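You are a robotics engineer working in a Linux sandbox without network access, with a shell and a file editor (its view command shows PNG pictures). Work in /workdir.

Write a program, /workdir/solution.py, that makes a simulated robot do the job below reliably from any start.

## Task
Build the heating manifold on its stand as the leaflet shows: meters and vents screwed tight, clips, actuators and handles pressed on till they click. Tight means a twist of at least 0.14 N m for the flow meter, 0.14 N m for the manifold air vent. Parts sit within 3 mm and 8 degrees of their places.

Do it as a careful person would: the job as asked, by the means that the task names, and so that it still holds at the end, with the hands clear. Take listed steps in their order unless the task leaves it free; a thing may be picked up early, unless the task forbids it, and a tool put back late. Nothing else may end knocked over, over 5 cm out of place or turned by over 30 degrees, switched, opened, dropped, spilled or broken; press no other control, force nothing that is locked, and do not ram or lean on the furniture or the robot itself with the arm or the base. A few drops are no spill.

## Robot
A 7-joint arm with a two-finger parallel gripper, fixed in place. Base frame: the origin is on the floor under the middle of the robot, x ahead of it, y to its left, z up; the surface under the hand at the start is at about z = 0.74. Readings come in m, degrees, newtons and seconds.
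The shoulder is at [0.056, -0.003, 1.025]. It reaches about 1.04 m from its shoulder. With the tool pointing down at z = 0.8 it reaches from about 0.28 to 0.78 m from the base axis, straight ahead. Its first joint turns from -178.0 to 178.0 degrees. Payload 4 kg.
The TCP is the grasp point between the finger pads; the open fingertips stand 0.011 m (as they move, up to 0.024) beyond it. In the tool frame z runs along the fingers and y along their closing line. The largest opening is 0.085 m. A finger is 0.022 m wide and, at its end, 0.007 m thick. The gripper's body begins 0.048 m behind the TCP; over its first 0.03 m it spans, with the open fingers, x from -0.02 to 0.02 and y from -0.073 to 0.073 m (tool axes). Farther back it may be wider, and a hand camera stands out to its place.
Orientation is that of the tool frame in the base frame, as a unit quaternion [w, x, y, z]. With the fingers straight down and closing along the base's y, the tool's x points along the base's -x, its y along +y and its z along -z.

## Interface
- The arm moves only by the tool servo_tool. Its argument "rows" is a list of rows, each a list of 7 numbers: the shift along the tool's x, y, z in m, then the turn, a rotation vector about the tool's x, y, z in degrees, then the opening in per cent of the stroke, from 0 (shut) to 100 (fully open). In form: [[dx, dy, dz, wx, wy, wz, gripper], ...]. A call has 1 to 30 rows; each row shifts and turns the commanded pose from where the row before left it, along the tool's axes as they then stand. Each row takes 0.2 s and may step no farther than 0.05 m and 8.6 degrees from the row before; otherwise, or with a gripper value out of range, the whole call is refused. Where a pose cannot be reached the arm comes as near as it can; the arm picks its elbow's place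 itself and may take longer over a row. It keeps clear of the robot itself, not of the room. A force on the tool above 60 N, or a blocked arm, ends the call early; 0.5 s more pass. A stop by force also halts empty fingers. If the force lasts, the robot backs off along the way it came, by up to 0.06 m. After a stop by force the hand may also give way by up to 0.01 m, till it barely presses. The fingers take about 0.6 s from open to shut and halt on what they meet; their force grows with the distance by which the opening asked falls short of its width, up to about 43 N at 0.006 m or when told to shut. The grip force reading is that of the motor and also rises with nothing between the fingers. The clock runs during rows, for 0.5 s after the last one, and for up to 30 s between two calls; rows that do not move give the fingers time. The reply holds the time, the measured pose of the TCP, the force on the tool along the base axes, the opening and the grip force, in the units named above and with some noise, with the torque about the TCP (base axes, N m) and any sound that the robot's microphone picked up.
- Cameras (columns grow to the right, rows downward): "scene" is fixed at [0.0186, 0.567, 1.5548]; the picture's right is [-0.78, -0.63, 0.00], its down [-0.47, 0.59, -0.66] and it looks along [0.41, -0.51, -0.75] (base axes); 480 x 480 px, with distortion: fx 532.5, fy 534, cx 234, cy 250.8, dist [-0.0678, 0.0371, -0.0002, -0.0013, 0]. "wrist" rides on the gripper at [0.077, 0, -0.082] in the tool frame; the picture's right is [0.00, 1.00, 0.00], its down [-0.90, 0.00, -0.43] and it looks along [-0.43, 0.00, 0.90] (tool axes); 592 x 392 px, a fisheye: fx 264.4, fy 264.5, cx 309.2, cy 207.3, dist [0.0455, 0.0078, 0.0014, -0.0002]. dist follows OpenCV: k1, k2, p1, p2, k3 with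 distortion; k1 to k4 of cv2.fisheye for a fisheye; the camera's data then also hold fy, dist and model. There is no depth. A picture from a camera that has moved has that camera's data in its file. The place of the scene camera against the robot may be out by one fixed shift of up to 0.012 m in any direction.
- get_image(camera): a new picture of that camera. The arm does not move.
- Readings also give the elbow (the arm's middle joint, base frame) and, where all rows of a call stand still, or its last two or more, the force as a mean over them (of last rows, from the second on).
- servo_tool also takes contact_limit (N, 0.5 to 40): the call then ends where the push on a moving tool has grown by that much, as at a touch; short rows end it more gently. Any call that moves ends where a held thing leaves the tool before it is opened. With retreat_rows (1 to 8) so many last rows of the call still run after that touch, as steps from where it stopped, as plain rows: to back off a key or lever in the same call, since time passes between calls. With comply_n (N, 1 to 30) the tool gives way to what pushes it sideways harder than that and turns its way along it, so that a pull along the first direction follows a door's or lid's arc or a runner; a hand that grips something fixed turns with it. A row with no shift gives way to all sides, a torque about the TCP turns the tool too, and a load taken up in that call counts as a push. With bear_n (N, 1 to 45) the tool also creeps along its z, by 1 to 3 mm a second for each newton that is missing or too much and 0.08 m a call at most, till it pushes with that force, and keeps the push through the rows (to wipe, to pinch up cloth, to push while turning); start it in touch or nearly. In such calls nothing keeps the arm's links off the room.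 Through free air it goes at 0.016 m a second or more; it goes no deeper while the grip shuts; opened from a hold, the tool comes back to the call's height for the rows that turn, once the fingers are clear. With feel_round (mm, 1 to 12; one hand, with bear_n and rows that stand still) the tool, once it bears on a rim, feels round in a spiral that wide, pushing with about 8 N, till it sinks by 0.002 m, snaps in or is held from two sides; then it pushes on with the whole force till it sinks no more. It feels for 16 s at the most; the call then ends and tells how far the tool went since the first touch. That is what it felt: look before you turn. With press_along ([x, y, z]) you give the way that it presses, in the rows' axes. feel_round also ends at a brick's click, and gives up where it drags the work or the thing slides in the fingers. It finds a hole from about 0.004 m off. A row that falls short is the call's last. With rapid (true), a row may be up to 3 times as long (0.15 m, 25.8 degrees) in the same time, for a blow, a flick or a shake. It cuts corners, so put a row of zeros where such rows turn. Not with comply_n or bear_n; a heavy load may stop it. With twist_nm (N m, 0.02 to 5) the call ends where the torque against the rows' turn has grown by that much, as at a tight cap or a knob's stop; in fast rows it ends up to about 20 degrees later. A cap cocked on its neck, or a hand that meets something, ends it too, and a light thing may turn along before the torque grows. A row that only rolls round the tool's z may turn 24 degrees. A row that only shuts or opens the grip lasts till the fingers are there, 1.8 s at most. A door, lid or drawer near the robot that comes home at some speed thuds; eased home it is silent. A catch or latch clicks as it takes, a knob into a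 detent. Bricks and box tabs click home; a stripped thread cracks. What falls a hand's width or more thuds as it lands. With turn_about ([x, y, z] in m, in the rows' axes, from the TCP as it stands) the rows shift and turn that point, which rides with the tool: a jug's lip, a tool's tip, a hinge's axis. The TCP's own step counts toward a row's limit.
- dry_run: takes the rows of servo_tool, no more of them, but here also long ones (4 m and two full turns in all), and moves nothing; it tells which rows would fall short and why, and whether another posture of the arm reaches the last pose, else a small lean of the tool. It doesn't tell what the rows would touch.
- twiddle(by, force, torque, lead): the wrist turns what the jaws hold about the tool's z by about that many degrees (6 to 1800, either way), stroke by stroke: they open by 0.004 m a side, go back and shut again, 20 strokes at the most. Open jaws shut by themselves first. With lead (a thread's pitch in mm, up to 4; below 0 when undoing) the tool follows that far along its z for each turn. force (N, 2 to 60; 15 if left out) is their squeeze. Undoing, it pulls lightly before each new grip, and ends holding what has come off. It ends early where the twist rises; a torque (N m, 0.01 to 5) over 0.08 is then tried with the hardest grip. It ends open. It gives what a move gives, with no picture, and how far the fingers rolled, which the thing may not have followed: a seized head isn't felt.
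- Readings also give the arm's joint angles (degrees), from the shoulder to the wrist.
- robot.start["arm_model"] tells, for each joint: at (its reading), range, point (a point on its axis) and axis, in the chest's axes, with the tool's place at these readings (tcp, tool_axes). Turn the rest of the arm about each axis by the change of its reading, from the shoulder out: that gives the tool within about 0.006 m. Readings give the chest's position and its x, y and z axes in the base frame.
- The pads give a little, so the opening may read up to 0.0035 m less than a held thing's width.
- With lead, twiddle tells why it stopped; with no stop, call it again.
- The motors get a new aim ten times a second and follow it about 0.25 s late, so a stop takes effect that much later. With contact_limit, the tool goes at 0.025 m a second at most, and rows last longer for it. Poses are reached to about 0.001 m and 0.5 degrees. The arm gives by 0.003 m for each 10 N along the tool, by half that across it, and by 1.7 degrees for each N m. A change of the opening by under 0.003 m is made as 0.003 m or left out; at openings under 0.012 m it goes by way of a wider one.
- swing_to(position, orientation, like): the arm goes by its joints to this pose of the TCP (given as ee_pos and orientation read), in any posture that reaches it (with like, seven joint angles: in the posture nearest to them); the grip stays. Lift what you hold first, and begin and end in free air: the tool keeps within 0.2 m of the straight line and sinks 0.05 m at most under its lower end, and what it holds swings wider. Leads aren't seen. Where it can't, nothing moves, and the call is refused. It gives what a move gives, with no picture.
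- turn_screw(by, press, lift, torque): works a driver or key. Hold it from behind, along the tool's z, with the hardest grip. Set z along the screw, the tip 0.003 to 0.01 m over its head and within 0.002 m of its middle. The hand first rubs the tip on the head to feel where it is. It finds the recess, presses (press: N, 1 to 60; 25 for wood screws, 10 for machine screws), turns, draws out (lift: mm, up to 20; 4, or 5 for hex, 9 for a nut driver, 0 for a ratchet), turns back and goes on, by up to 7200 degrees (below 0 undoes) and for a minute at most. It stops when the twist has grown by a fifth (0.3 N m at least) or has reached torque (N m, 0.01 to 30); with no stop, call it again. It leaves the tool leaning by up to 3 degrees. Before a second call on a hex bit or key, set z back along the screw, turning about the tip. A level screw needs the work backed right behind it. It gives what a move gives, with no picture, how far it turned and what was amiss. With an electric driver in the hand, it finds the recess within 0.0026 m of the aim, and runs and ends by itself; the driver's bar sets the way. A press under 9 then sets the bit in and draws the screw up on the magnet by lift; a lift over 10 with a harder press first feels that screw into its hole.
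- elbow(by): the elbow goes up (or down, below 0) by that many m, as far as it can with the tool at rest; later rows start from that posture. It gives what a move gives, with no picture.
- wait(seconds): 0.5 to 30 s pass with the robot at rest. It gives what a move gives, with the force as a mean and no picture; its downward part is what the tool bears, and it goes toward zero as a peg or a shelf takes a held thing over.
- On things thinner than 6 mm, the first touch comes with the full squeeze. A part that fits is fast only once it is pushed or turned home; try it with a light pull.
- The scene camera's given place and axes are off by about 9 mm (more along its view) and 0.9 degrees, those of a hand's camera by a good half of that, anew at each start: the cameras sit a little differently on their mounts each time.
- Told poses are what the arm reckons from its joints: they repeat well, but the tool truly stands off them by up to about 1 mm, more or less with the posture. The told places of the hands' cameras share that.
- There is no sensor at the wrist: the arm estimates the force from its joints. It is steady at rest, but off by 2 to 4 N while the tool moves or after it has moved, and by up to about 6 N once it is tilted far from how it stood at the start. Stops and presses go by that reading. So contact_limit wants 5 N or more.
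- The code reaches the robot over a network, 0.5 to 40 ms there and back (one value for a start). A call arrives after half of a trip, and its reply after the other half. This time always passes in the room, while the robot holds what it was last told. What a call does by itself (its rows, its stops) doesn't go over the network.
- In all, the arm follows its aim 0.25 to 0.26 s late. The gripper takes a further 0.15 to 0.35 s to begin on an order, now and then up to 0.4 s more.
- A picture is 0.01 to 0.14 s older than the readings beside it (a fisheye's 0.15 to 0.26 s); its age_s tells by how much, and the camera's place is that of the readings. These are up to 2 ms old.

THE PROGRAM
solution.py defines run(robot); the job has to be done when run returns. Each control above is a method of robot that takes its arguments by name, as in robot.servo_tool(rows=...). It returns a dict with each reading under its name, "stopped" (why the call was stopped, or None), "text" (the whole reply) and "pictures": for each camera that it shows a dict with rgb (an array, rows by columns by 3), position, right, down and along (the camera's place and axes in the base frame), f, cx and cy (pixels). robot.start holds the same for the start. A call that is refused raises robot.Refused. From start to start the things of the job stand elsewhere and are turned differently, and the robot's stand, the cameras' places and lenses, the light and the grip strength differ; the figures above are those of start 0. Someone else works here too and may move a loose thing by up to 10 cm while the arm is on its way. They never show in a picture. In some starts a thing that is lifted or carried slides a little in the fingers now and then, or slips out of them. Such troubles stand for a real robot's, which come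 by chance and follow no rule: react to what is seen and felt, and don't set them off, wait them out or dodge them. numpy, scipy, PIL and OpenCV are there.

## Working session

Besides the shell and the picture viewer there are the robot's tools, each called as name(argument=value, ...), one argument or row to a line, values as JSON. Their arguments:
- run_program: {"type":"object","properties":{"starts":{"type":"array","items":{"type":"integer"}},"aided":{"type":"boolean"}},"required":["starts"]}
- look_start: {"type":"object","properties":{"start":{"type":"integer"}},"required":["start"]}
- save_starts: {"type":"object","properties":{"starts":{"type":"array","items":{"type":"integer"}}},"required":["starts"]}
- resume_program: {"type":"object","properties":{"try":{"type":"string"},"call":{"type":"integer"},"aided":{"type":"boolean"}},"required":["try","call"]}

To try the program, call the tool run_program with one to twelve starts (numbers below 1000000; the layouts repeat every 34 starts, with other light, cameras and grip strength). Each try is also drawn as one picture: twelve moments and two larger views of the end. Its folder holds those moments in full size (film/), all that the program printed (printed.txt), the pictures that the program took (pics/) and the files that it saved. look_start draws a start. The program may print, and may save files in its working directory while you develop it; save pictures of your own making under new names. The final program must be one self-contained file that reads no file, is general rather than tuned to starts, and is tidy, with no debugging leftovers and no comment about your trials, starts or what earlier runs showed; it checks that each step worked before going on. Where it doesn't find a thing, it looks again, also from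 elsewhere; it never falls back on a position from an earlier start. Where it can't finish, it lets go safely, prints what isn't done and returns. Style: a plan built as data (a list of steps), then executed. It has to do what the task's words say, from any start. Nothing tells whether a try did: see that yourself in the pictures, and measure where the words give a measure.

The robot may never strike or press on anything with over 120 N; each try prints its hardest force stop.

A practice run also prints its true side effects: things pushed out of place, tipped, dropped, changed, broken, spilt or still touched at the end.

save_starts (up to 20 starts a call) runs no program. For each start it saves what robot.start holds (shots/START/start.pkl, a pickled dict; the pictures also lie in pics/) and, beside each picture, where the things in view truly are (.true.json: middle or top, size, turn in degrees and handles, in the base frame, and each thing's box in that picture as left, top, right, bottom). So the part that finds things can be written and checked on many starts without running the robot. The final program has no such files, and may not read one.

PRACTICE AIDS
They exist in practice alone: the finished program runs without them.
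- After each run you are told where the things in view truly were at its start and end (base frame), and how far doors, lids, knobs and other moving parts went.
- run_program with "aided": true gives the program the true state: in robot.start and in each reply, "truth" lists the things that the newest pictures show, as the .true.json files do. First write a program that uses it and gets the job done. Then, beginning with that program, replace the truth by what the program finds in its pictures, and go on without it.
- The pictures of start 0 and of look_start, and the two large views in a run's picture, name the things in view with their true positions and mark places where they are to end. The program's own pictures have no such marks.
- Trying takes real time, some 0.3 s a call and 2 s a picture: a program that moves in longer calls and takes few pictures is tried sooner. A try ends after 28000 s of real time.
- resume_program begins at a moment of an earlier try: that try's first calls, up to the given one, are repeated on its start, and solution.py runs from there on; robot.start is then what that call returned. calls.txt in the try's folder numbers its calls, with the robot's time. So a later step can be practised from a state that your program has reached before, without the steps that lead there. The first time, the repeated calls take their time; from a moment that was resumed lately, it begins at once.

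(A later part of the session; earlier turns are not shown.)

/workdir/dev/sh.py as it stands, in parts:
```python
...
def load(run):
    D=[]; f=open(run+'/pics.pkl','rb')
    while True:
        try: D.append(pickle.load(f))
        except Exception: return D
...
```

```bash
cd /workdir; cat src/g_scene.py src/h_hand.py
```

```text
# ---------------------------------------------------------------- keeping track of the bench

GONE, PLAIN = 0.2, 0.7
SIGHT = unit((-0.2, 0, 1))
ATTITUDES = np.array([turn(Z, way) @ turn(Y, lean) @ turn(Z, roll - way) @ DOWN for lean in (0, 18, 36)
                      for way in range(0, 360, 45 if lean else 360) for roll in range(0, 360, 30)])
UNSURVEYED = Shape([box("vague", (0, 1200), 1000, (0, 130))]), shift(z=BENCH)


def grid_on(T, x, y):
    return apply(T, np.stack(np.meshgrid(np.arange(*x, 0.004), np.arange(*y, 0.004), [0], indexing="ij"), -1)[:, :, 0])


def viewpoints(place, distance, terrain, joints, earlier, rolls):
    """Tool poses and joint angles for a clear look at a place, unlike the earlier views (also in roll), the best first."""
    tools = pose(place) @ ATTITUDES @ pose(-SIGHT * distance - CAMERA[:3, 3])
    q, cost = postures(tools)
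    cost = cost + np.abs(q - joints).sum(-1) / 250
    q, cost = q[np.arange(len(q)), cost.argmin(1)], cost.min(1)
    back = -tools[:, :3, :3] @ SIGHT
    line = place + Z * 0.01 + back[:, None] * np.linspace(0.04, distance, 40)[:, None]
    cost += 6 * (1 - back[:, 2]) + sum(2 * (line[..., 2] < terrain.under(line, margin)).any(1) for margin in (2, 14))
    for view in earlier:
        to = view.eye - place
        cost += 4 * np.exp((back @ unit(to) - 1) / 0.1) * (np.linalg.norm(to) < distance * 1.4)
        cost += rolls * np.exp((tools[:, :3, 0] @ view.tool[:3, 0] - 1) / 0.4)
    k = np.argsort(cost)[:np.isfinite(cost).sum()]
    fingers, body = hand_points(0, 0)
    if len(k):
        k = k[(terrain.gap(tools[k], np.vstack([fingers[::12], body[::5]]), 24) > 0.025) & terrain.arm_clear(q[k])]
    return zip(tools[k[:3]], q[k[:3]])


class Scene:
    """What lies where, as far as the hand's camera has shown."""

    def __init__(self, arm):
        self.arm, self.mount, self.stand = arm, CAMERA, None
        self.things, self.unknown, self.terrains = [], [UNSURVEYED], {}

    def all(self, kind):
        return [thing for thing in self.things if thing.kind is kind]

    def missing(self):
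        return [kind for kind in (*BARS.values(), *FITTINGS, *SMALL_PARTS) if len(self.all(kind)) < kind.count]

    def bodies(self, *without):
        return [thing.body for thing in self.things if thing not in without]

    def terrain(self, *without):
        bodies = self.bodies(*without) + self.unknown
        key = tuple((shape, T.tobytes()) for shape, T in bodies)
        if key not in self.terrains:
            self.terrains = {**dict(list(self.terrains.items())[-2:]), key: Terrain(bodies)}
        return self.terrains[key]

    def forget(self, thing):
        self.things = [other for other in self.things if other is not thing]

    def view(self):
        self.arm.read(self.arm.robot.wait(seconds=0.5))
        picture = self.arm.robot.get_image(camera="wrist")["pictures"]["wrist"]
        return View(picture, self.arm.tool[:3, 3], self.arm.width, self.mount)

    def study(self, view):
        return Study(view, self.bodies(), self.stand and self.stand.T)

    def look_at(self, place, distance, earlier=(), rolls=0):
        """Take the empty hand to where it sees a place well. Returns a list of one view, or of none."""
        if self.arm.opening:
            self.arm.jaws(0)
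        terrain = self.terrain()
        for farther in (1, 1.25, 1.55):
            for tool, joints in viewpoints(place, distance * farther, terrain, self.arm.joints, earlier, rolls):
                with contextlib.suppress(Setback):
                    self.arm.travel(terrain, tool, joints)
                    return [self.view()]
        return []

    def look_round(self, place, distance, count, earlier=(), rolls=0):
        views = []
        for _ in range(count):
            views += self.look_at(place, distance, [*earlier, *views], rolls)
        return views

    def find_stand(self):
        """Sweep the bench for the stand, then use it to learn how the camera sits on the hand."""
        views = []
        for reach, azimuths in ((0.46, (0, -24, -48, 24, 48)), (0.58, (72, 36, 0, -36, -72)), (0.4, (-84, -12, 12, 84))):
            for azimuth in azimuths:
                views += self.look_at(apply(turn(Z, azimuth), (reach, 0, BENCH)) + SHOULDER * X, 0.37)
            studies = [Study(view, []) for view in views]
            found = find(STAND, 1, studies, grid_on(shift(z=BENCH), (0.1, 0.9), (-0.7, 0.7)), Terrain([]), [])
            log('STAND', [round(f.sure, 2) for f in found])  # DBG
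            if found and found[0].sure > GONE:
                break
        else:
            raise Setback("the stand is not found")
        T = found[0].T if found[0].T[:3, 1] @ (found[0].centre - SHOULDER) > 0 else found[0].T @ turn(Z, 180)
        self.stand = Thing(STAND, T, loose=False)
        self.things = [self.stand, Thing(LEAFLET_ROOM, T @ at(10, 180), loose=False)]
        near = [study.view for study in clearest(studies, STAND.shape, self.stand.centre, 3)]
        self.mount, _ = calibrate([self.stand], near, self.mount)
        close = self.look_round(self.stand.centre, 0.25, 6, rolls=3)
        self.mount, support = calibrate([self.stand], near + close, self.mount)
        log('CALIB', round(support, 2), np.round((self.mount - CAMERA)[:3, 3] / MM, 1), np.round(self.stand.T[:3, 3] / MM, 1), round(heading(self.stand.T[:3, 0]), 2))  # DBG
        for view in views:
            view.set_mount(self.mount)
        return views + close

    def bench_grid(self):
        return grid_on(self.stand.T, (-0.62, 0.62), (-0.28, 0.34))

    def sweep(self):
        """Views of the whole bench."""
        views = []
        for y, xs in ((-0.17, (-0.44, -0.22, 0, 0.22, 0.44)), (0.12, (0.44, 0.22, 0, -0.22, -0.44))):
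            for x in xs:
                views += self.look_at(apply(self.stand.T, (x, y, 0)), 0.31)
        return views

    def survey(self):
        """Find the stand, the leaflet and all that lies about."""
        studies, (room,) = [self.study(view) for view in self.find_stand() + self.sweep()], self.all(LEAFLET_ROOM)
        found = find(LEAFLET, 1, studies, self.bench_grid(), Terrain([]), self.bodies(room))
        log('LEAF', [(round(f.sure, 2), np.round((inverse(self.stand.T) @ f.T)[:2, 3] / MM)) for f in found])  # DBG
        if found and found[0].sure > SURE:
            room.T = found[0].T
        self.take_stock(studies, self.bench_grid(), 3)

    def find_missing(self, studies, grid):
        """Add the things that are found. Returns what calls for a closer look."""
        doubts = []
        for kind in self.missing():
            count = kind.count - len(self.all(kind))
            beneath = [thing.body for thing in self.things if kind.grips and thing.kind in (STAND, *FITTINGS)]
            found = find(kind, count, studies, grid, Terrain(beneath), self.bodies())
            good = [thing for thing in found[:count] if thing.sure > SURE]
            self.things += good
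            doubts += [thing for thing in good if thing.sure < PLAIN and kind.grips]
            doubts += [thing for thing in found[len(good):count + 1] if thing.sure > (0.08 if len(good) < count else SURE)]
            log('  FIND', kind.name, count, [(round(f.sure, 2), *np.int32(np.round(f.centre / MM)).tolist()) for f in found[:count + 1]])  # DBG
        return doubts

    def take_stock(self, studies, grid, rounds):
        """Find what is missing, with closer looks at what is in doubt."""
        for left in range(rounds, 0, -1):
            doubts = self.find_missing(studies, grid)
            self.unknown = []
            if not doubts or left == 1:
                return
            for thing in sorted(doubts, key=lambda thing: heading(thing.centre - SHOULDER)):
                distance = 0.17 + thing.kind.shape.radius
                studies = studies + [self.study(view) for view in self.look_at(thing.centre, distance, [s.view for s in studies])]
            for thing in doubts:
                self.forget(thing)

    def rejudged(self, thing, studies):
        bodies = self.bodies(thing)
        return refined(thing.kind, thing.T, [study.expecting(bodies) for study in studies], bodies)

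    def recheck(self, studies, place, wanted=None):
        """Refit the loose things round a place, and forget those that are gone. Returns whether all are still there."""
        count = len(self.things)
        near = [thing for thing in self.things if thing.loose and np.linalg.norm(thing.centre - place) < 0.13 + thing.kind.shape.radius]
        for thing in sorted(near, key=lambda thing: -thing.kind.shape.radius):
            now = self.rejudged(thing, studies)
            keep('recheck', thing.kind.name, now.T, now.sure, now.seen, thing is wanted, self.mount)  # DBG
            log('  recheck', thing.kind.name, '*' * (thing is wanted), round(now.sure, 2), round(now.seen, 2), np.round((now.centre - thing.centre) / MM, 1))  # DBG
            if now.sure < SURE if thing is wanted else now.sure < GONE and now.seen > 0.7 * len(studies):
                self.forget(thing)
            elif thing is wanted or now.sure > PLAIN and now.seen > 1.4:
                thing.T = now.T
        return len(self.things) == count

    def examine(self, place, wanted=None, size=0.03):
        """Look at a place from two sides, and bring the knowledge of it up to date."""
        studies = [self.study(view) for view in self.look_round(place, 0.16 + size, 2)]
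        complete = self.recheck(studies, place, wanted)
        grid = grid_on(shift(*place[:2], BENCH), (-0.2, 0.2), (-0.2, 0.2))
        self.take_stock(studies, grid, 1 if complete and wanted else 3)

    def search_bench(self):
        """Look over the whole bench anew for what is missing or has been moved."""
        studies = [self.study(view) for view in self.sweep()]
        for thing in [thing for thing in self.things if thing.loose]:
            if self.rejudged(thing, studies).sure < SURE:
                self.forget(thing)
        self.take_stock(studies, self.bench_grid(), 3)

    def measure_manifold(self):
        """Fit the stand, the bars and the camera's place on the hand together, on close views from all round."""
        parts, views = [thing for thing in self.things if not thing.loose and thing.kind in (STAND, *BARS.values())], []
        for x in (-0.09, 0.09):
            views += self.look_round(apply(self.stand.T, (x, 0, 0.11)), 0.18, 3, views, rolls=3)
        before = [thing.T for thing in parts]  # DBG
        self.mount, support = calibrate(parts, views, self.mount)
        log('CALIB', round(support, 2), np.round((self.mount - CAMERA)[:3, 3] / MM, 1), [(np.round((inverse(b) @ t.T)[:3, 3] / MM, 1), round(heading((inverse(b) @ t.T)[:3, 0]), 2)) for b, t in zip(before, parts)])  # DBG

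    def refit(self, base, view, load):
        """Correct the place of what a load is about to be set on."""
        bodies = self.bodies(base) + [(load.thing.kind.shape, view.tool @ load.H)]
        T, support = fit(*base.body, [view], (1, 1, 0, 0, 0, 0.3), hiding(bodies), (5, 3))
        log('  refit', base.kind.name, round(support, 2), np.round((T - base.T)[:3, 3] / MM, 1), round(heading((inverse(base.T) @ T)[:3, 0]), 2))  # DBG
        if support > 0.25:
            base.T = T


# ---------------------------------------------------------------- picking up and setting down

HOVER = 0.05
TIGHT = 0.2


class Load:
    """What the fingers hold. Where its edges showed as it was gripped tells later how far it has slid."""

    def __init__(self, thing, grasp, H, view):
        self.thing, self.width, self.gripped, self.H = thing, grasp.width, H, H
        fingers = [(shape, view.tool) for shape in finger_shapes(round(view.width / MM))]
        points, pixels, normals, change, _ = outline(thing.kind.shape, view.tool @ H, view, fingers, 1.5)
        offsets, scores = edge_profiles(view, pixels, normals, change, 2.5)
        plain = scores[:, 0] > 0.3
        self.points, self.normals, self.change = apply(inverse(view.tool @ H), points[plain]), normals[plain], change[plain]
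        self.bias = normals[plain] * offsets[plain, :1]

    def traced(self, view, H, reaches):
        """The pose in the tool frame, near H, in which the edges show again, and the share of them that do."""
        axes, pads = view.tool[:3, :3], Z * fingertip(self.width) * 0.7
        stiffness, gone = 1 / np.array([MM, MM, np.radians(2)]) ** 2, np.zeros(3)
        for reach in reaches:
            points = apply(view.tool @ H, self.points)
            pixels = view.project(points)
            gain = np.stack([((view.project(points + e * 1e-4) - pixels) * self.normals).sum(1) / 1e-4 for e in axes.T], 1)
            J = np.c_[gain[:, 0], gain[:, 2], np.cross(apply(H, self.points) - pads, gain)[:, 1]]
            profiles = edge_profiles(view, pixels + self.bias, self.normals, self.change, reach)
            x, support = agree(J, *profiles, stiffness, -gone, reach / 2)
            H, gone = nudged(H, np.array([x[0], 0, x[1], 0, x[2], 0]), pads), gone + x
        return H, float(support.mean())

    def follow(self, view):
        """Bring the pose up to date."""
        H, support = self.traced(view, self.H, (10, 5, 3))
        kind = self.thing.kind  # DBG
        log('  inhand', kind.name, len(self.points), round(support, 2), np.round((apply(H, kind.shape.centre) - apply(self.H, kind.shape.centre)) / MM, 1), np.round(Rotation.from_matrix((H @ inverse(self.H))[:3, :3]).as_rotvec(degrees=True)[1], 1), 'w', view.width)  # DBG
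        if support > 0.3 and np.abs(apply(H, self.points) - apply(self.H, self.points)).max() > 1.2 * MM:
            self.H = H
        keep('inhand', kind.name, self.gripped, self.H, self.width)  # DBG


class Hand:
    def __init__(self, arm, scene):
        self.arm, self.scene, self.load = arm, scene, None

    def reach_round(self, thing, grasp):
        """Bring the open fingers round a thing, after a last look at it."""
        arm, scene = self.arm, self.scene
        arm.travel(scene.terrain(), shift(z=HOVER) @ thing.T @ grasp.G, grasp.joints)
        arm.jaws(grasp.opening)
        now = scene.rejudged(thing, [scene.study(scene.view())])
        moved = np.linalg.norm(apply(now.T, grasp.G[:3, 3]) - apply(thing.T, grasp.G[:3, 3]))
        log('  hover', thing.kind.name, round(now.sure, 2), round(now.seen, 2), np.round((now.centre - thing.centre) / MM, 1), round(angle(now.T[:3, 0], thing.T[:3, 0]), 1))  # DBG
        if now.sure < GONE / 2 and now.seen > 0.3 or now.sure > GONE and moved > 6 * MM:
            raise Setback(f"the {thing.kind.name} is not where it was")
        if now.sure > GONE:
            thing.T = now.T
        goal = thing.T @ grasp.G
        arm.settle(shift(z=0.03) @ goal)
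        if arm.lower(0.03) and arm.tool[2, 3] > goal[2, 3] + 3 * MM:
            raise Setback("the fingers meet something")
        arm.hold()

    def pick(self, thing, grasp):
        arm = self.arm
        self.reach_round(thing, grasp)
        x, _, z = (inverse(arm.tool) @ thing.T @ grasp.G)[:3, 3]
        arm.jaws(0)
        arm.hold(2)
        if not -5 * MM < arm.width - grasp.width < 3 * MM:
            arm.jaws(grasp.opening)
            raise Setback(f"the fingers did not close well on the {thing.kind.name}")
        self.load = Load(thing, grasp, shift(x, 0, z) @ inverse(grasp.G), self.scene.view())
        keep('grip', thing.kind.name, self.load.H, self.scene.mount)  # DBG
        arm.load = apply(self.load.H, thing.kind.shape.skin(10))
        self.scene.forget(thing)
        arm.rise(0.02, 0.005)
        arm.rise(0.035)
        self.check_load()

    def slipped(self):
        return self.arm.width < self.load.width - 7 * MM

    def check_load(self):
        if self.slipped():
            raise Setback(f"the {self.load.thing.kind.name} has slipped out")

    def look_at_load(self):
        """See how the load sits between the fingers now. Returns the view."""
        view = self.scene.view()
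        self.check_load()
        self.load.follow(view)
        self.arm.load = apply(self.load.H, self.load.thing.kind.shape.skin(10))
        return view

    def carry(self, T, joints, height):
        """Take the load to a height over a pose. Returns a view from there."""
        self.arm.travel(self.scene.terrain(), shift(z=height + 0.01) @ T @ inverse(self.load.H), joints)
        return self.look_at_load()

    def lower_to(self, T, height):
        """Lower the load from a height over a pose till it bears. Returns how far over the pose it stays."""
        goal = T @ inverse(self.load.H)
        width = self.load.width
        if np.isinf(self.scene.terrain().strain((shift(z=3 * MM) @ goal)[None], width, width + PLAY)[0][0]):
            raise Setback("the hand has no room there, as it now holds the part")
        self.arm.settle(shift(z=height) @ goal)
        self.arm.lower(height + 4 * MM)
        self.arm.hold(3)
        self.check_load()
        log('  set', self.load.thing.kind.name, np.round((self.arm.tool - goal)[:3, 3] / MM, 1), self.arm.force, self.arm.heard)  # DBG
        return self.arm.tool[2, 3] - goal[2, 3]

    def let_go(self, T):
        """Leave the load in a pose, and lift the hand off it."""
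        thing = self.load.thing
        self.arm.jaws(self.load.width + PLAY * 1.4)
        self.arm.hold(2)
        thing.T, self.load, self.arm.load = T, None, NO_LOAD
        self.scene.things.append(thing)
        self.arm.rise(0.06, 0.012)

    def put_down(self, T, joints):
        self.carry(T, joints, 0.025)
        if self.lower_to(T, 0.02) > 4 * MM:
            raise Setback("something is in the way on the bench")
        self.let_go(T)

    def shift_thing(self, thing, move):
        self.pick(thing, move.grasp)
        self.put_down(move.T, move.joints)

    def feel_in(self):
        """Let the load feel round for its hole. Returns how far it sank."""
        arm, before = self.arm, self.arm.tool[2, 3]
        arm.hold(10, bear_n=8, feel_round=3, press_along=(-arm.tool[2, :3]).tolist())
        arm.aim = arm.tool
        arm.hold(2)
        return before - arm.tool[2, 3]

    def press(self, thing):
        """Press a part down with the shut fingertips, harder and harder, till it clicks."""
        arm, terrain = self.arm, self.scene.terrain()
        top = apply(thing.T, Z * (1 - thing.kind.shape.cast(Z, -Z[None])[0][0])) + Z * fingertip(0)
        tools = np.array([pose(top) @ turn(Z, heading(thing.T[:3, 0]) + roll) @ DOWN for roll in range(0, 360, 90)])
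        cost, joints = terrain.strain(shift(z=3 * MM) @ tools, 0, 0)
        k = (cost + np.abs(joints - arm.joints).sum(1) / 400).argmin()
        if np.isinf(cost[k]):
            raise Setback(f"no room to press the {thing.kind.name}")
        arm.jaws(0)
        arm.travel(terrain, shift(z=0.025) @ tools[k], joints[k])
        arm.settle(shift(z=0.015) @ tools[k])
        arm.lower(0.018, 6)
        for force in range(15, 46, 6):
            if "snap" not in arm.heard:
                arm.hold(8, bear_n=force)
        log('  press', thing.kind.name, np.round((arm.tool - tools[k])[:3, 3] / MM, 1), arm.force, arm.heard)  # DBG
        arm.rise(0.06)
        if "snap" not in arm.heard:
            raise Setback(f"the {thing.kind.name} does not click")

    def screw(self, thing):
        """Turn a part in from above till the twist tells that it is tight."""
        arm, terrain = self.arm, self.scene.terrain(thing)
        ways = grasps(thing, terrain, lean=0)
        tight = [np.isinf(terrain.strain(np.array([thing.T @ at(z=-5) @ way.G @ turn(Z, roll) for roll in (-45, -20, 20, 45)]),
                                         way.width, way.width + 0.01)[0]).sum() for way in ways]
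        if not ways:
            raise Setback(f"no room to turn the {thing.kind.name}")
        self.reach_round(thing, ways[np.argmin(tight)])
        z = arm.tool[2, 3]  # DBG
        for _ in range(4):
            stopped = arm.read(arm.robot.twiddle(by=1080, force=15, torque=TIGHT, lead=1.5))["stopped"]
            if stopped:
                break
        log('  screw', thing.kind.name, min(tight), stopped, round((arm.tool[2, 3] - z) / MM, 1), arm.heard)  # DBG
        arm.aim, arm.opening = arm.tool, arm.width
        arm.rise(0.06, 0.012)
        if "torque asked" not in (stopped or ""):
            raise Setback(f"the {thing.kind.name} does not get tight")

    def recover(self):
        """After a setback: rise clear, and lay down on the bench what the fingers still hold."""
        arm, scene, load = self.arm, self.scene, self.load
        arm.aim = arm.tool
        if arm.tool[2, 3] < scene.terrain().under(arm.tool[:3, 3], 44) + 0.07:
            arm.rise(0.05, 0.01)
        if load and self.slipped():
            self.load, arm.load = None, NO_LOAD
            scene.examine(np.r_[arm.tool[:2, 3], BENCH], size=0.1)
        elif load:
            self.look_at_load()
            held = [Grasp(inverse(load.H), load.width, 0, joints=arm.joints)]
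            moves_by_drop = (move_aside(load.thing, at(z=drop) @ scene.stand.T, scene.terrain(), held) for drop in (0, 3, 7, 15))
            move = next(filter(None, moves_by_drop), None)
            if move is None:
                raise Setback(f"no place to lay the {load.thing.kind.name} down")
            self.put_down(move.T, move.joints)
```

```bash
cd /workdir; cat src/i_job.py dev/proxy.py dev/mk.sh dev/lq.sh dev/off.py; ls runs dev
```

```text
# ---------------------------------------------------------------- the job

@dataclass(eq=False)
class Step:
    """One part to mount: on what and where, from how high it is lowered and how high it may then stand (mm), how it is fixed."""
    kind: Kind
    on: Kind
    place: np.ndarray
    lead_in: float
    proud: float
    fix: object = None


PLAN = [
    [Step(BARS[c], STAND, at(0, BAR_Y[c], BAR_Z[c]), 45, 4) for c in BARS],
    [Step(CLIP, bar, at(x, 0, -11) @ turn(Z, 90), 38, 5, Hand.press) for bar in BARS.values() for x in (-SADDLE_X, SADDLE_X)],
    [Step(HANDLES[c], BARS[c], at(STEM_X, 0, 23), 18, 6, Hand.press) for c in BARS],
    [Step(METER, BARS["red"], at(x, 0, 16), 22, 8, Hand.screw) for x in PORTS_X],
    [Step(RING, BARS["red"], at(x, 0, 40), 48, 4) for x in PORTS_X],
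    [Step(VENT, bar, at(VENT_X, 0, 16), 22, 8, Hand.screw) for bar in BARS.values()],
    [Step(ACTUATOR, BARS["blue"], at(x, 0, 19), 18, 5, Hand.press) for x in PORTS_X],
]
STEPS = [step for stage in PLAN for step in stage]
TRIES = 6


class Job:
    def __init__(self, robot):
        self.arm = Arm(robot)
        self.scene = Scene(self.arm)
        self.hand = Hand(self.arm, self.scene)
        self.parts, self.done = {}, set()

    def base(self, step):
        return next((thing for thing in self.scene.all(step.on) if not thing.loose), None)

    def seat(self, step):
        base = self.base(step)
        return (base.T if base else self.seat(next(other for other in STEPS if other.kind is step.on))) @ step.place

    def loose(self, *kinds):
        return [thing for thing in self.scene.things if thing.loose and thing.kind in kinds]

    def terrain_when_built(self, thing):
        return Terrain(self.scene.bodies(thing) + [(step.kind.shape, self.seat(step)) for step in STEPS])

    def put_aside(self, thing):
        """Take a part to a free spot. Returns whether that could be done."""
        scene = self.scene
        for looked in (False, True):
            thing.T, terrain = levelled(thing.kind, thing.T), scene.terrain(thing)
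            move = thing in scene.things and move_aside(thing, scene.stand.T, self.terrain_when_built(thing), terrain=terrain)
            if not move:
                return False
            if not looked:
                scene.examine(thing.centre, thing)
        log('ASIDE', thing.kind.name, np.round(thing.centre / MM), np.round(move.T[:3, 3] / MM))  # DBG
        self.hand.shift_thing(thing, move)
        return True

    def clear_room(self):
        """Move the parts that the manifold would shut in."""
        for thing in self.loose(*SMALL_PARTS):
            if np.linalg.norm(thing.centre - self.scene.stand.centre) < 0.3:
                thing.T = levelled(thing.kind, thing.T)
                now, later = (min([g.cost for g in grasps(thing, terrain, thing.T, most=2)], default=np.inf)
                              for terrain in (self.scene.terrain(thing), self.terrain_when_built(thing)))
                log('  room', thing.kind.name, np.round((inverse(self.scene.stand.T) @ thing.T)[:3, 3] / MM), round(now, 1), round(later, 1))  # DBG
                if later > now + 2.5:
                    self.put_aside(thing)

    def next_move(self, step, thing):
        """The next move of a part toward its seat, and whether it ends there."""
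        thing.T, seat, terrain = levelled(thing.kind, thing.T), self.seat(step), self.scene.terrain(thing)
        move = move_to_seat(thing, seat, terrain)
        if move or step.on is STAND:
            return move, True
        return move_toward_seat(thing, seat, self.scene.stand.T, terrain), False

    def choose(self, step):
        """A part for the step that can be picked up, after a close look at it."""
        scene, seat = self.scene, self.seat(step)
        for _ in range(6):
            if not self.loose(step.kind):
                scene.search_bench()
            parts = sorted(self.loose(step.kind), key=lambda thing: np.linalg.norm(thing.centre - seat[:3, 3]))
            if not parts:
                raise Setback(f"no {step.kind.name} is found")
            thing = next((thing for thing in parts if self.next_move(step, thing)[0]), parts[0])
            scene.examine(thing.centre, thing, thing.kind.shape.radius)
            if thing not in scene.things:
                continue
            if self.next_move(step, thing)[0]:
                return thing
            near = sorted(self.loose(*SMALL_PARTS), key=lambda other: np.linalg.norm(other.centre - thing.centre))
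            if not any(self.put_aside(other) for other in near if np.linalg.norm(other.centre - thing.centre) < 0.1):
                break
        raise Setback(f"no {step.kind.name} can be picked up")

    def set_on(self, step):
        """Fetch a part and leave it on its seat."""
        scene, hand, thing = self.scene, self.hand, self.choose(step)
        others = Terrain([other.body for other in scene.things if other.loose and other is not thing])
        if others.gap(self.seat(step)[None], step.kind.shape.skin(6), 2)[0] < MM:
            raise Setback(f"the place of the {step.kind.name} is not free")
        for _ in range(4):
            move, last = self.next_move(step, thing)
            if move is None:
                break
            log('MOVE', thing.kind.name, last, 'cost %.1f' % move.cost, 'lean', int(lean_of(thing.T @ move.grasp.G)), int(lean_of(move.T @ move.grasp.G)), 'w', move.grasp.width, np.round(thing.centre / MM), np.round(move.T[:3, 3] / MM))  # DBG
            if last:
                hand.pick(thing, move.grasp)
                return self.fit_on(step, move)
            hand.shift_thing(thing, move)
        raise Setback(f"the {step.kind.name} can't be brought to its place")

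    def fit_on(self, step, move):
        """Lower the part in the hand onto its seat, aiming anew if it does not go on."""
        hand, spin, height = self.hand, inverse(self.seat(step)) @ move.T, step.lead_in * MM
        for again in range(3):
            self.scene.refit(self.base(step), hand.carry(self.seat(step) @ spin, move.joints, height), hand.load)
            seat, self.arm.heard = self.seat(step) @ spin, ""
            over = hand.lower_to(seat, height)
            if over > step.proud * MM and again and step.on is not STAND:
                over -= hand.feel_in()
                log('  felt', round(over / MM, 1))  # DBG
            if over < step.proud * MM:
                self.parts[step] = hand.load.thing
                self.parts[step].loose = False
                return hand.let_go(shift(z=max(over, 0)) @ seat)
            self.arm.rise(height - over + 0.01, 0.01)
        raise Setback(f"the {step.kind.name} does not go on")

    def height_on_seat(self, step, studies):
        """How far over its seat the step's part stands, by the pictures. If it is not there, it counts as lost."""
        thing, bodies = self.parts[step], self.scene.bodies(self.parts[step])
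        T, _ = fit(step.kind.shape, thing.T, [s.view for s in studies], (0.5, 0.5, 4, 0.5, 0.5, 0.5), hiding(bodies), (8, 4))
        now = judged(step.kind, T, [study.expecting(bodies) for study in studies])
        log('  onseat', step.kind.name, round(now.sure, 2), round(now.seen, 2), np.round((T - self.seat(step))[:3, 3] / MM, 1))  # DBG
        return (T - self.seat(step))[2, 3]

    def mount(self, step):
        if self.base(step) is None:
            raise Setback(f"the {step.on.name} is not in place")
        if step not in self.parts:
            self.set_on(step)
        thing = self.parts[step]
        if step.fix:
            step.fix(self.hand, thing)
        thing.T = shift(z=(self.seat(step) - thing.T)[2, 3]) @ thing.T
        self.height_on_seat(step, [self.scene.study(self.scene.view())])
        self.done.add(step)
        log('DONE', step.kind.name, STEPS.index(step), 'resume', self.arm.robot.n - 1)  # DBG
        keep('scene', [(x.kind.name, x.kind.shape.radius, x.T, x.loose) for x in self.scene.things], self.scene.mount, {STEPS.index(s): self.scene.things.index(self.parts[s]) for s in self.done}, self.arm.robot.n - 1)  # DBG

    def attempt(self, action, *arguments):
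        try:
            action(*arguments)
        except Setback as setback:
            print("Setback:", setback)
            log('SETBACK', setback)  # DBG
            for _ in range(3):
                with contextlib.suppress(Setback):
                    return self.hand.recover()
            raise

    def build(self):
        if not resumed(self):  # DBG
            self.scene.survey()
            self.attempt(self.clear_room)
        for stage in PLAN:
            for step in stage * TRIES:
                if step not in self.done:
                    self.attempt(self.mount, step)
            if not self.done.issuperset(stage):
                return
            if stage is PLAN[0] and not RESUME[1] > 1:
                self.scene.measure_manifold()
                if self.scene.missing():
                    self.scene.search_bench()
                self.attempt(self.clear_room)


def run(robot):
    robot = Proxy(robot)  # DBG
    job = Job(robot)
    try:
        job.build()
    except Setback as setback:
        print("Given up:", setback)
    print("Not done:", [step.kind.name for step in STEPS if step not in job.done])

import pickle
STD=('time_s','ee_pos','orientation','contact_force','moment','gripper_width','gripper_force','joint angles','elbow','chest position','chest axes','mean force',"joints allow a turn about the tool's z of",'stops so far','truth')
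LOG=open('log.txt','w')
import time
T0=time.time()
def log(*a): print(*a,*(['wall %d cpu %d'%(time.time()-T0,time.process_time())] if str(a[0]) in('DONE','LEAF','CALIB') else []),file=LOG,flush=True)
KEEP=open('keep.pkl','wb'); NPIC=[0]
def keep(*a): pickle.dump((NPIC[0]-1,)+a,KEEP); KEEP.flush()
class Proxy:
    def __init__(s,robot): s.r=robot; s.start=robot.start; s.Refused=robot.Refused; s.n=0; s.last=robot.start; s.D=[]; s.f=open('pics.pkl','wb')
    def __getattr__(s,name):
        def call(**kw):
            import sys
            f=sys._getframe(1); names=[]
            while f and len(names)<5:
                if f.f_code.co_name not in ('rows','call','<lambda>','<genexpr>'): names.append(f.f_code.co_name)
                f=f.f_back
            who='<'.join(n for n in names[:3])
            try: r=getattr(s.r,name)(**kw)
            except s.Refused as e: log('REFUSED',name,who,e,s.last['joint angles'],s.last['ee_pos'],{k:np.round(v,3).tolist() for k,v in kw.items() if k!='rows'}); raise
            s.n+=1
            if name=='get_image':
                pickle.dump(dict(tag=who,pic=r['pictures'][kw['camera']],p=np.array(s.last['ee_pos']),w=s.last['gripper_width'],n=s.n,truth=r.get('truth')),s.f); s.f.flush(); s.D.append(0); NPIC[0]+=1
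                log(s.n,'PIC',len(s.D)-1,who); return r
            s.last=r
            ex=[l for l in r['text'].split('\n') if l.split(':')[0] not in STD]
            if name!='wait' or ex: log(s.n,name[:5],who,r['time_s'],np.round(np.array(r['ee_pos'])*1000,1),'F',r['contact_force'],*(['q',np.int32(np.round(r['joint angles'])).tolist()] if name=='swing_to' else []),'w',r['gripper_width'],r['gripper_force'],*['%s=%s'%x for x in kw.items() if x[0] in('bear_n','feel_round','by')],*[e.replace('the force on the tool changed by as much as was asked','TOUCH').split('; the commanded pose now')[0][:330] for e in ex])
            return r
        return call

RESUME=('',-1)
def resumed(job):
    if not RESUME[0]: return False
    import glob
    f=open(glob.glob('/workdir/runs/'+RESUME[0]+'*')[0]+'/keep.pkl','rb')
    while True:
        rec=pickle.load(f)
        if rec[1]=='scene' and len(rec[4])==RESUME[1]: break
    kinds=[STAND,LEAFLET_ROOM,*BARS.values(),*FITTINGS,*SMALL_PARTS]; sc=job.scene; sc.unknown=[]; sc.mount=rec[3]
    sc.things=[Thing(min([k for k in kinds if k.name==n],key=lambda k:abs(k.shape.radius-r)),T,loose=l) for n,r,T,l in rec[2]]; sc.stand=sc.things[0]
    job.parts={STEPS[i]:sc.things[j] for i,j in rec[4].items()}; job.done=set(job.parts); job.arm.robot.n=rec[5]
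    return True
#!/bin/bash
# mk.sh [devfile] | mk.sh RUNPREFIX NDONE
cd /workdir
if [ -n "$2" ]; then cat src/[a-z]_*.py dev/proxy.py > solution.py; echo "RESUME=('$1',$2)" >> solution.py
else cat src/[a-z]_*.py dev/proxy.py ${1:+dev/$1.py} > solution.py; fi
(cd tmp; python3 -c "import sys; sys.path.insert(0,'..'); import solution")
#!/bin/bash
# short log: lq.sh [runprefix] [extra grep -v args]
R=$(ls -d /workdir/runs/${1}* | tail -1); shift
grep -v -e " swing " -e " servo " -e " wait " -e "PIC" -e "recheck [^*]*$" -e "^  room " -e " twidd " "$@" $R/log.txt | cut -c1-170
import sys; sys.path.insert(0,'/workdir')
from dev.lib import *
from dev.sh import load
import dev.lib as L
def log(*a): print(*a)
L.log=log
def rundir(p): return glob.glob('/workdir/runs/'+p+'*')[0]
def offline(p,n=None):
    r=rundir(p); D=load(r)[:n]; m,F=pickle.load(open(r+'/found.pkl','rb'))
    sc=Scene(None); sc.mount=m; sc.stand=Thing(STAND,F[0][2],loose=False); sc.things=[sc.stand,Thing(LEAFLET_ROOM,sc.stand.T@at(10,180),loose=False)]
    return sc,[View(d['pic'],d['p'],d['w'],m) for d in D],F
def kept(p):
    K=[]; f=open(rundir(p)+'/keep.pkl','rb')
    while True:
        try: K.append(pickle.load(f))
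        except Exception: return K
KINDS=[STAND,LEAFLET_ROOM,*BARS.values(),*FITTINGS,*SMALL_PARTS]
def kind_of(name,radius=None): return min([k for k in KINDS if k.name==name],key=lambda k:abs(k.shape.radius-(radius or 0)))
def job_at(rec):
    job=Job.__new__(Job); job.scene=sc=Scene(None); sc.unknown=[]; sc.mount=rec[3]
    sc.things=[Thing(kind_of(n,r),T,loose=l) for n,r,T,l in rec[2]]; sc.stand=sc.things[0]; return job
if __name__=='__main__':
    sc,V,F=offline(sys.argv[1],21); sc.find_stand=lambda:V; sc.sweep=lambda:[]; sc.look_at=lambda *a:[]
    ts=sc.take_stock; sc.take_stock=lambda s,g,r: ts(s,g,1)
    t=time.time(); sc.survey(); print(time.time()-t)
    t=time.time(); te=sc.terrain(); print('terrain',time.time()-t)
    for m in (2,4,8,14,24,44,60): t=time.time(); te.under(np.zeros((1,3)),m); print(m,round(time.time()-t,3),end=' ')
dev:
arm0.py
ba.py
base.py
d1.py
d2.py
d3.py
data.py
dims.py
e1.py
e2.py
e3.py
e4.py
e5.py
e6.py
e7.py
ed.py
lg.sh
lib.py
lq.sh
mk.sh
motion.py
off.py
p1.py
p2.py
p3.py
proxy.py
s1.py
s2.py
s3.py
s4.py
sh.py
t1.py
t10.py
t2.py
t3.py
t4.py
t5.py
t6.py
t7.py
t8.py
t9.py
tools.py
x0.py
x1.py
x2.py

runs:
002_start1
004_start0
005_start3
006_start3
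007_start7
008_start3
009_start3
010_start3
011_start3
012_start3
013_start3
014_start3
015_start3
016_start3
017_start3
018_start3
019_start0
020_start0
021_start15
021_start21
021_start23
021_start26
021_start29
021_start32
021_start5
021_start6
021_start9
022_start29
023_start5
024_start3
025_start3
026_start3
027_start3
028_start3
029_start3
```

```bash
cd /workdir; ls shots/5/pics; python3 -c "
import json
d=json.load(open('shots/5/pics/000_scene.true.json'))
print(json.dumps(d)[:1500])"; cat dev/data.py; cat dev/sh.py; cat dev/lib.py; cat dev/ed.py; ls runs/029_start3; du -sh runs/029_start3; df -h /workdir | tail -1
```

```text
000_scene.json
000_scene.png
000_scene.true.json
000_wrist.json
000_wrist.png
000_wrist.true.json
{"time_s": 0.0, "things": [{"name": "flow bar", "centre": [0.285, 0.392, 0.782], "size": [0.305, 0.04, 0.073], "yaw": -90.0, "tilt": 0, "foot_top_z": [0.746, 0.819], "box": [230, 281, 283, 369]}, {"name": "return bar", "centre": [0.488, 0.034, 0.776], "size": [0.305, 0.04, 0.073], "yaw": 171.0, "tilt": 0, "foot_top_z": [0.74, 0.813], "box": [207, 200, 288, 247]}, {"name": "red lock ring", "centre": [0.489, 0.596, 0.747], "size": [0.025, 0.025, 0.014], "yaw": -118.0, "tilt": 0, "foot_top_z": [0.74, 0.754], "box": [157, 354, 166, 364]}, {"name": "red lock ring", "centre": [0.548, 0.737, 0.747], "size": [0.025, 0.025, 0.014], "yaw": -45.0, "tilt": 0, "foot_top_z": [0.74, 0.754], "box": [111, 386, 121, 396]}, {"name": "red lock ring", "centre": [0.358, 0.298, 0.747], "size": [0.025, 0.025, 0.014], "yaw": -16.0, "tilt": 0, "foot_top_z": [0.74, 0.754], "box": [244, 295, 252, 304]}, {"name": "saddle clip", "centre": [0.339, 0.43, 0.748], "size": [0.016, 0.051, 0.036], "yaw": -179.0, "tilt": 90, "foot_top_z": [0.74, 0.756], "box": [225, 324, 243, 344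]}, {"name": "saddle clip", "centre": [0.215, 0.325, 0.748], "size": [0.016, 0.051, 0.036], "yaw": 13.0, "tilt": 90, "foot_top_z": [0.74, 0.756], "box": [282, 314, 295, 333]}, {"name": "saddle clip", "centre": [0.418, -0.16, 0.748], "size": [0.016, 0.051, 0.036], "yaw": 77.0, "tilt": 90, "foot_top_z": [0.74, 0.756], "box": [279, 193, 296, 207]}, {"name": "saddle clip", "centre": [0.422, -0.279, 0.748], "size": [0.016, 0.051, 0.036], "yaw"
import sys; sys.path.insert(0,'/workdir')
from dev.lib import *
from dev.sh import load
SURV={0:'020_start0',**{s:'021_start%d'%s for s in (5,6,9,15,21,23,26,29,32)}}
def views_of(s,mount=None):
    return [View(d['pic'],d['p'],d['w'],CAMERA if mount is None else mount) for d in load('/workdir/runs/'+SURV[s])]
def truth(s): return json.load(open(f'/workdir/shots/{s%34}/pics/000_scene.true.json'))['things']
def overlay(v,bodies,zoom=2,others=(),crop=True,size=None):
    im=cv2.resize(np.clip(v.rgb,0,255).astype(np.uint8),None,fx=zoom,fy=zoom,interpolation=cv2.INTER_CUBIC); allp=[]
    for k,(sh,T) in enumerate(bodies):
        p,uv,nn,ch,e=outline(sh,T,v,[b for j,b in enumerate(bodies) if j!=k]+list(others))
        if len(p)==0: continue
        off,sc=edge_profiles(v,uv,nn,ch,3); sup=(sc*np.exp(-0.5*(off/0.9)**2)).max(1)
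        for q,s in zip((uv+0.5)*zoom-0.5,sup): cv2.circle(im,tuple(np.round(q).astype(int)),1 if zoom>2 else 0,(0,255,0) if s>0.3 else (255,0,255),-1)
        allp.append((uv+.5)*zoom)
    if crop and allp:
        a=np.vstack(allp); lo=np.maximum(a.min(0)-15,0).astype(int); hi=(a.max(0)+15).astype(int); im=im[lo[1]:hi[1],lo[0]:hi[0]]
    if size: f=size/max(im.shape[:2]); im=cv2.resize(im,None,fx=f,fy=f,interpolation=cv2.INTER_AREA if f<1 else cv2.INTER_LINEAR)
    return im
import pickle,sys,glob
sys.path.insert(0,'/workdir')
from dev.tools import sheet
def load(run):
    D=[]; f=open(run+'/pics.pkl','rb')
    while True:
        try: D.append(pickle.load(f))
        except Exception: return D
if __name__=='__main__':
    a=sys.argv[1:]; run=sorted(glob.glob('/workdir/runs/*'))[-1]
    if a and '_' in a[0]: run=glob.glob('/workdir/runs/'+a.pop(0)+'*')[0]
    full=a and a[0]=='f' and a.pop(0)
    D=load(run); k=[int(x) for x in a] or range(len(D))
    sheet([D[i]['pic']['rgb'] if full else D[i]['pic']['rgb'][60:380,130:490] for i in k],3 if full else 4,labels=['%d %s'%(i,D[i]['tag'][5:]) for i in k],scale=0.9 if full else 1)
import sys,pickle,glob,time,json; sys.path.insert(0,'/workdir')
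def log(*a): print(*a)
RESUME=("",-1)
def keep(*a): pass
for f in sorted(glob.glob('/workdir/src/*.py')): exec(compile(open(f).read(),f,'exec'))
from dev.tools import sheet
np.set_printoptions(precision=2,suppress=True,linewidth=170)
def sub(path, old, new):
    path='/workdir/src/'+path if '/' not in path else path
    s=open(path).read(); assert s.count(old)==1,(path,old,s.count(old)); open(path,'w').write(s.replace(old,new))
def between(path,a,b,new):
    path='/workdir/src/'+path if '/' not in path else path
    s=open(path).read(); assert s.count(a)==1,(a,s.count(a)); i=s.index(a); j=s.index(b,i+1) if b else len(s); open(path,'w').write(s[:i]+new+s[j:])
calls.txt
film
film.png
keep.pkl
log.txt
pics
pics.pkl
printed.txt
solution.py
225M	runs/029_start3
/dev/vda        252G  2.4G   79G   3% /
```

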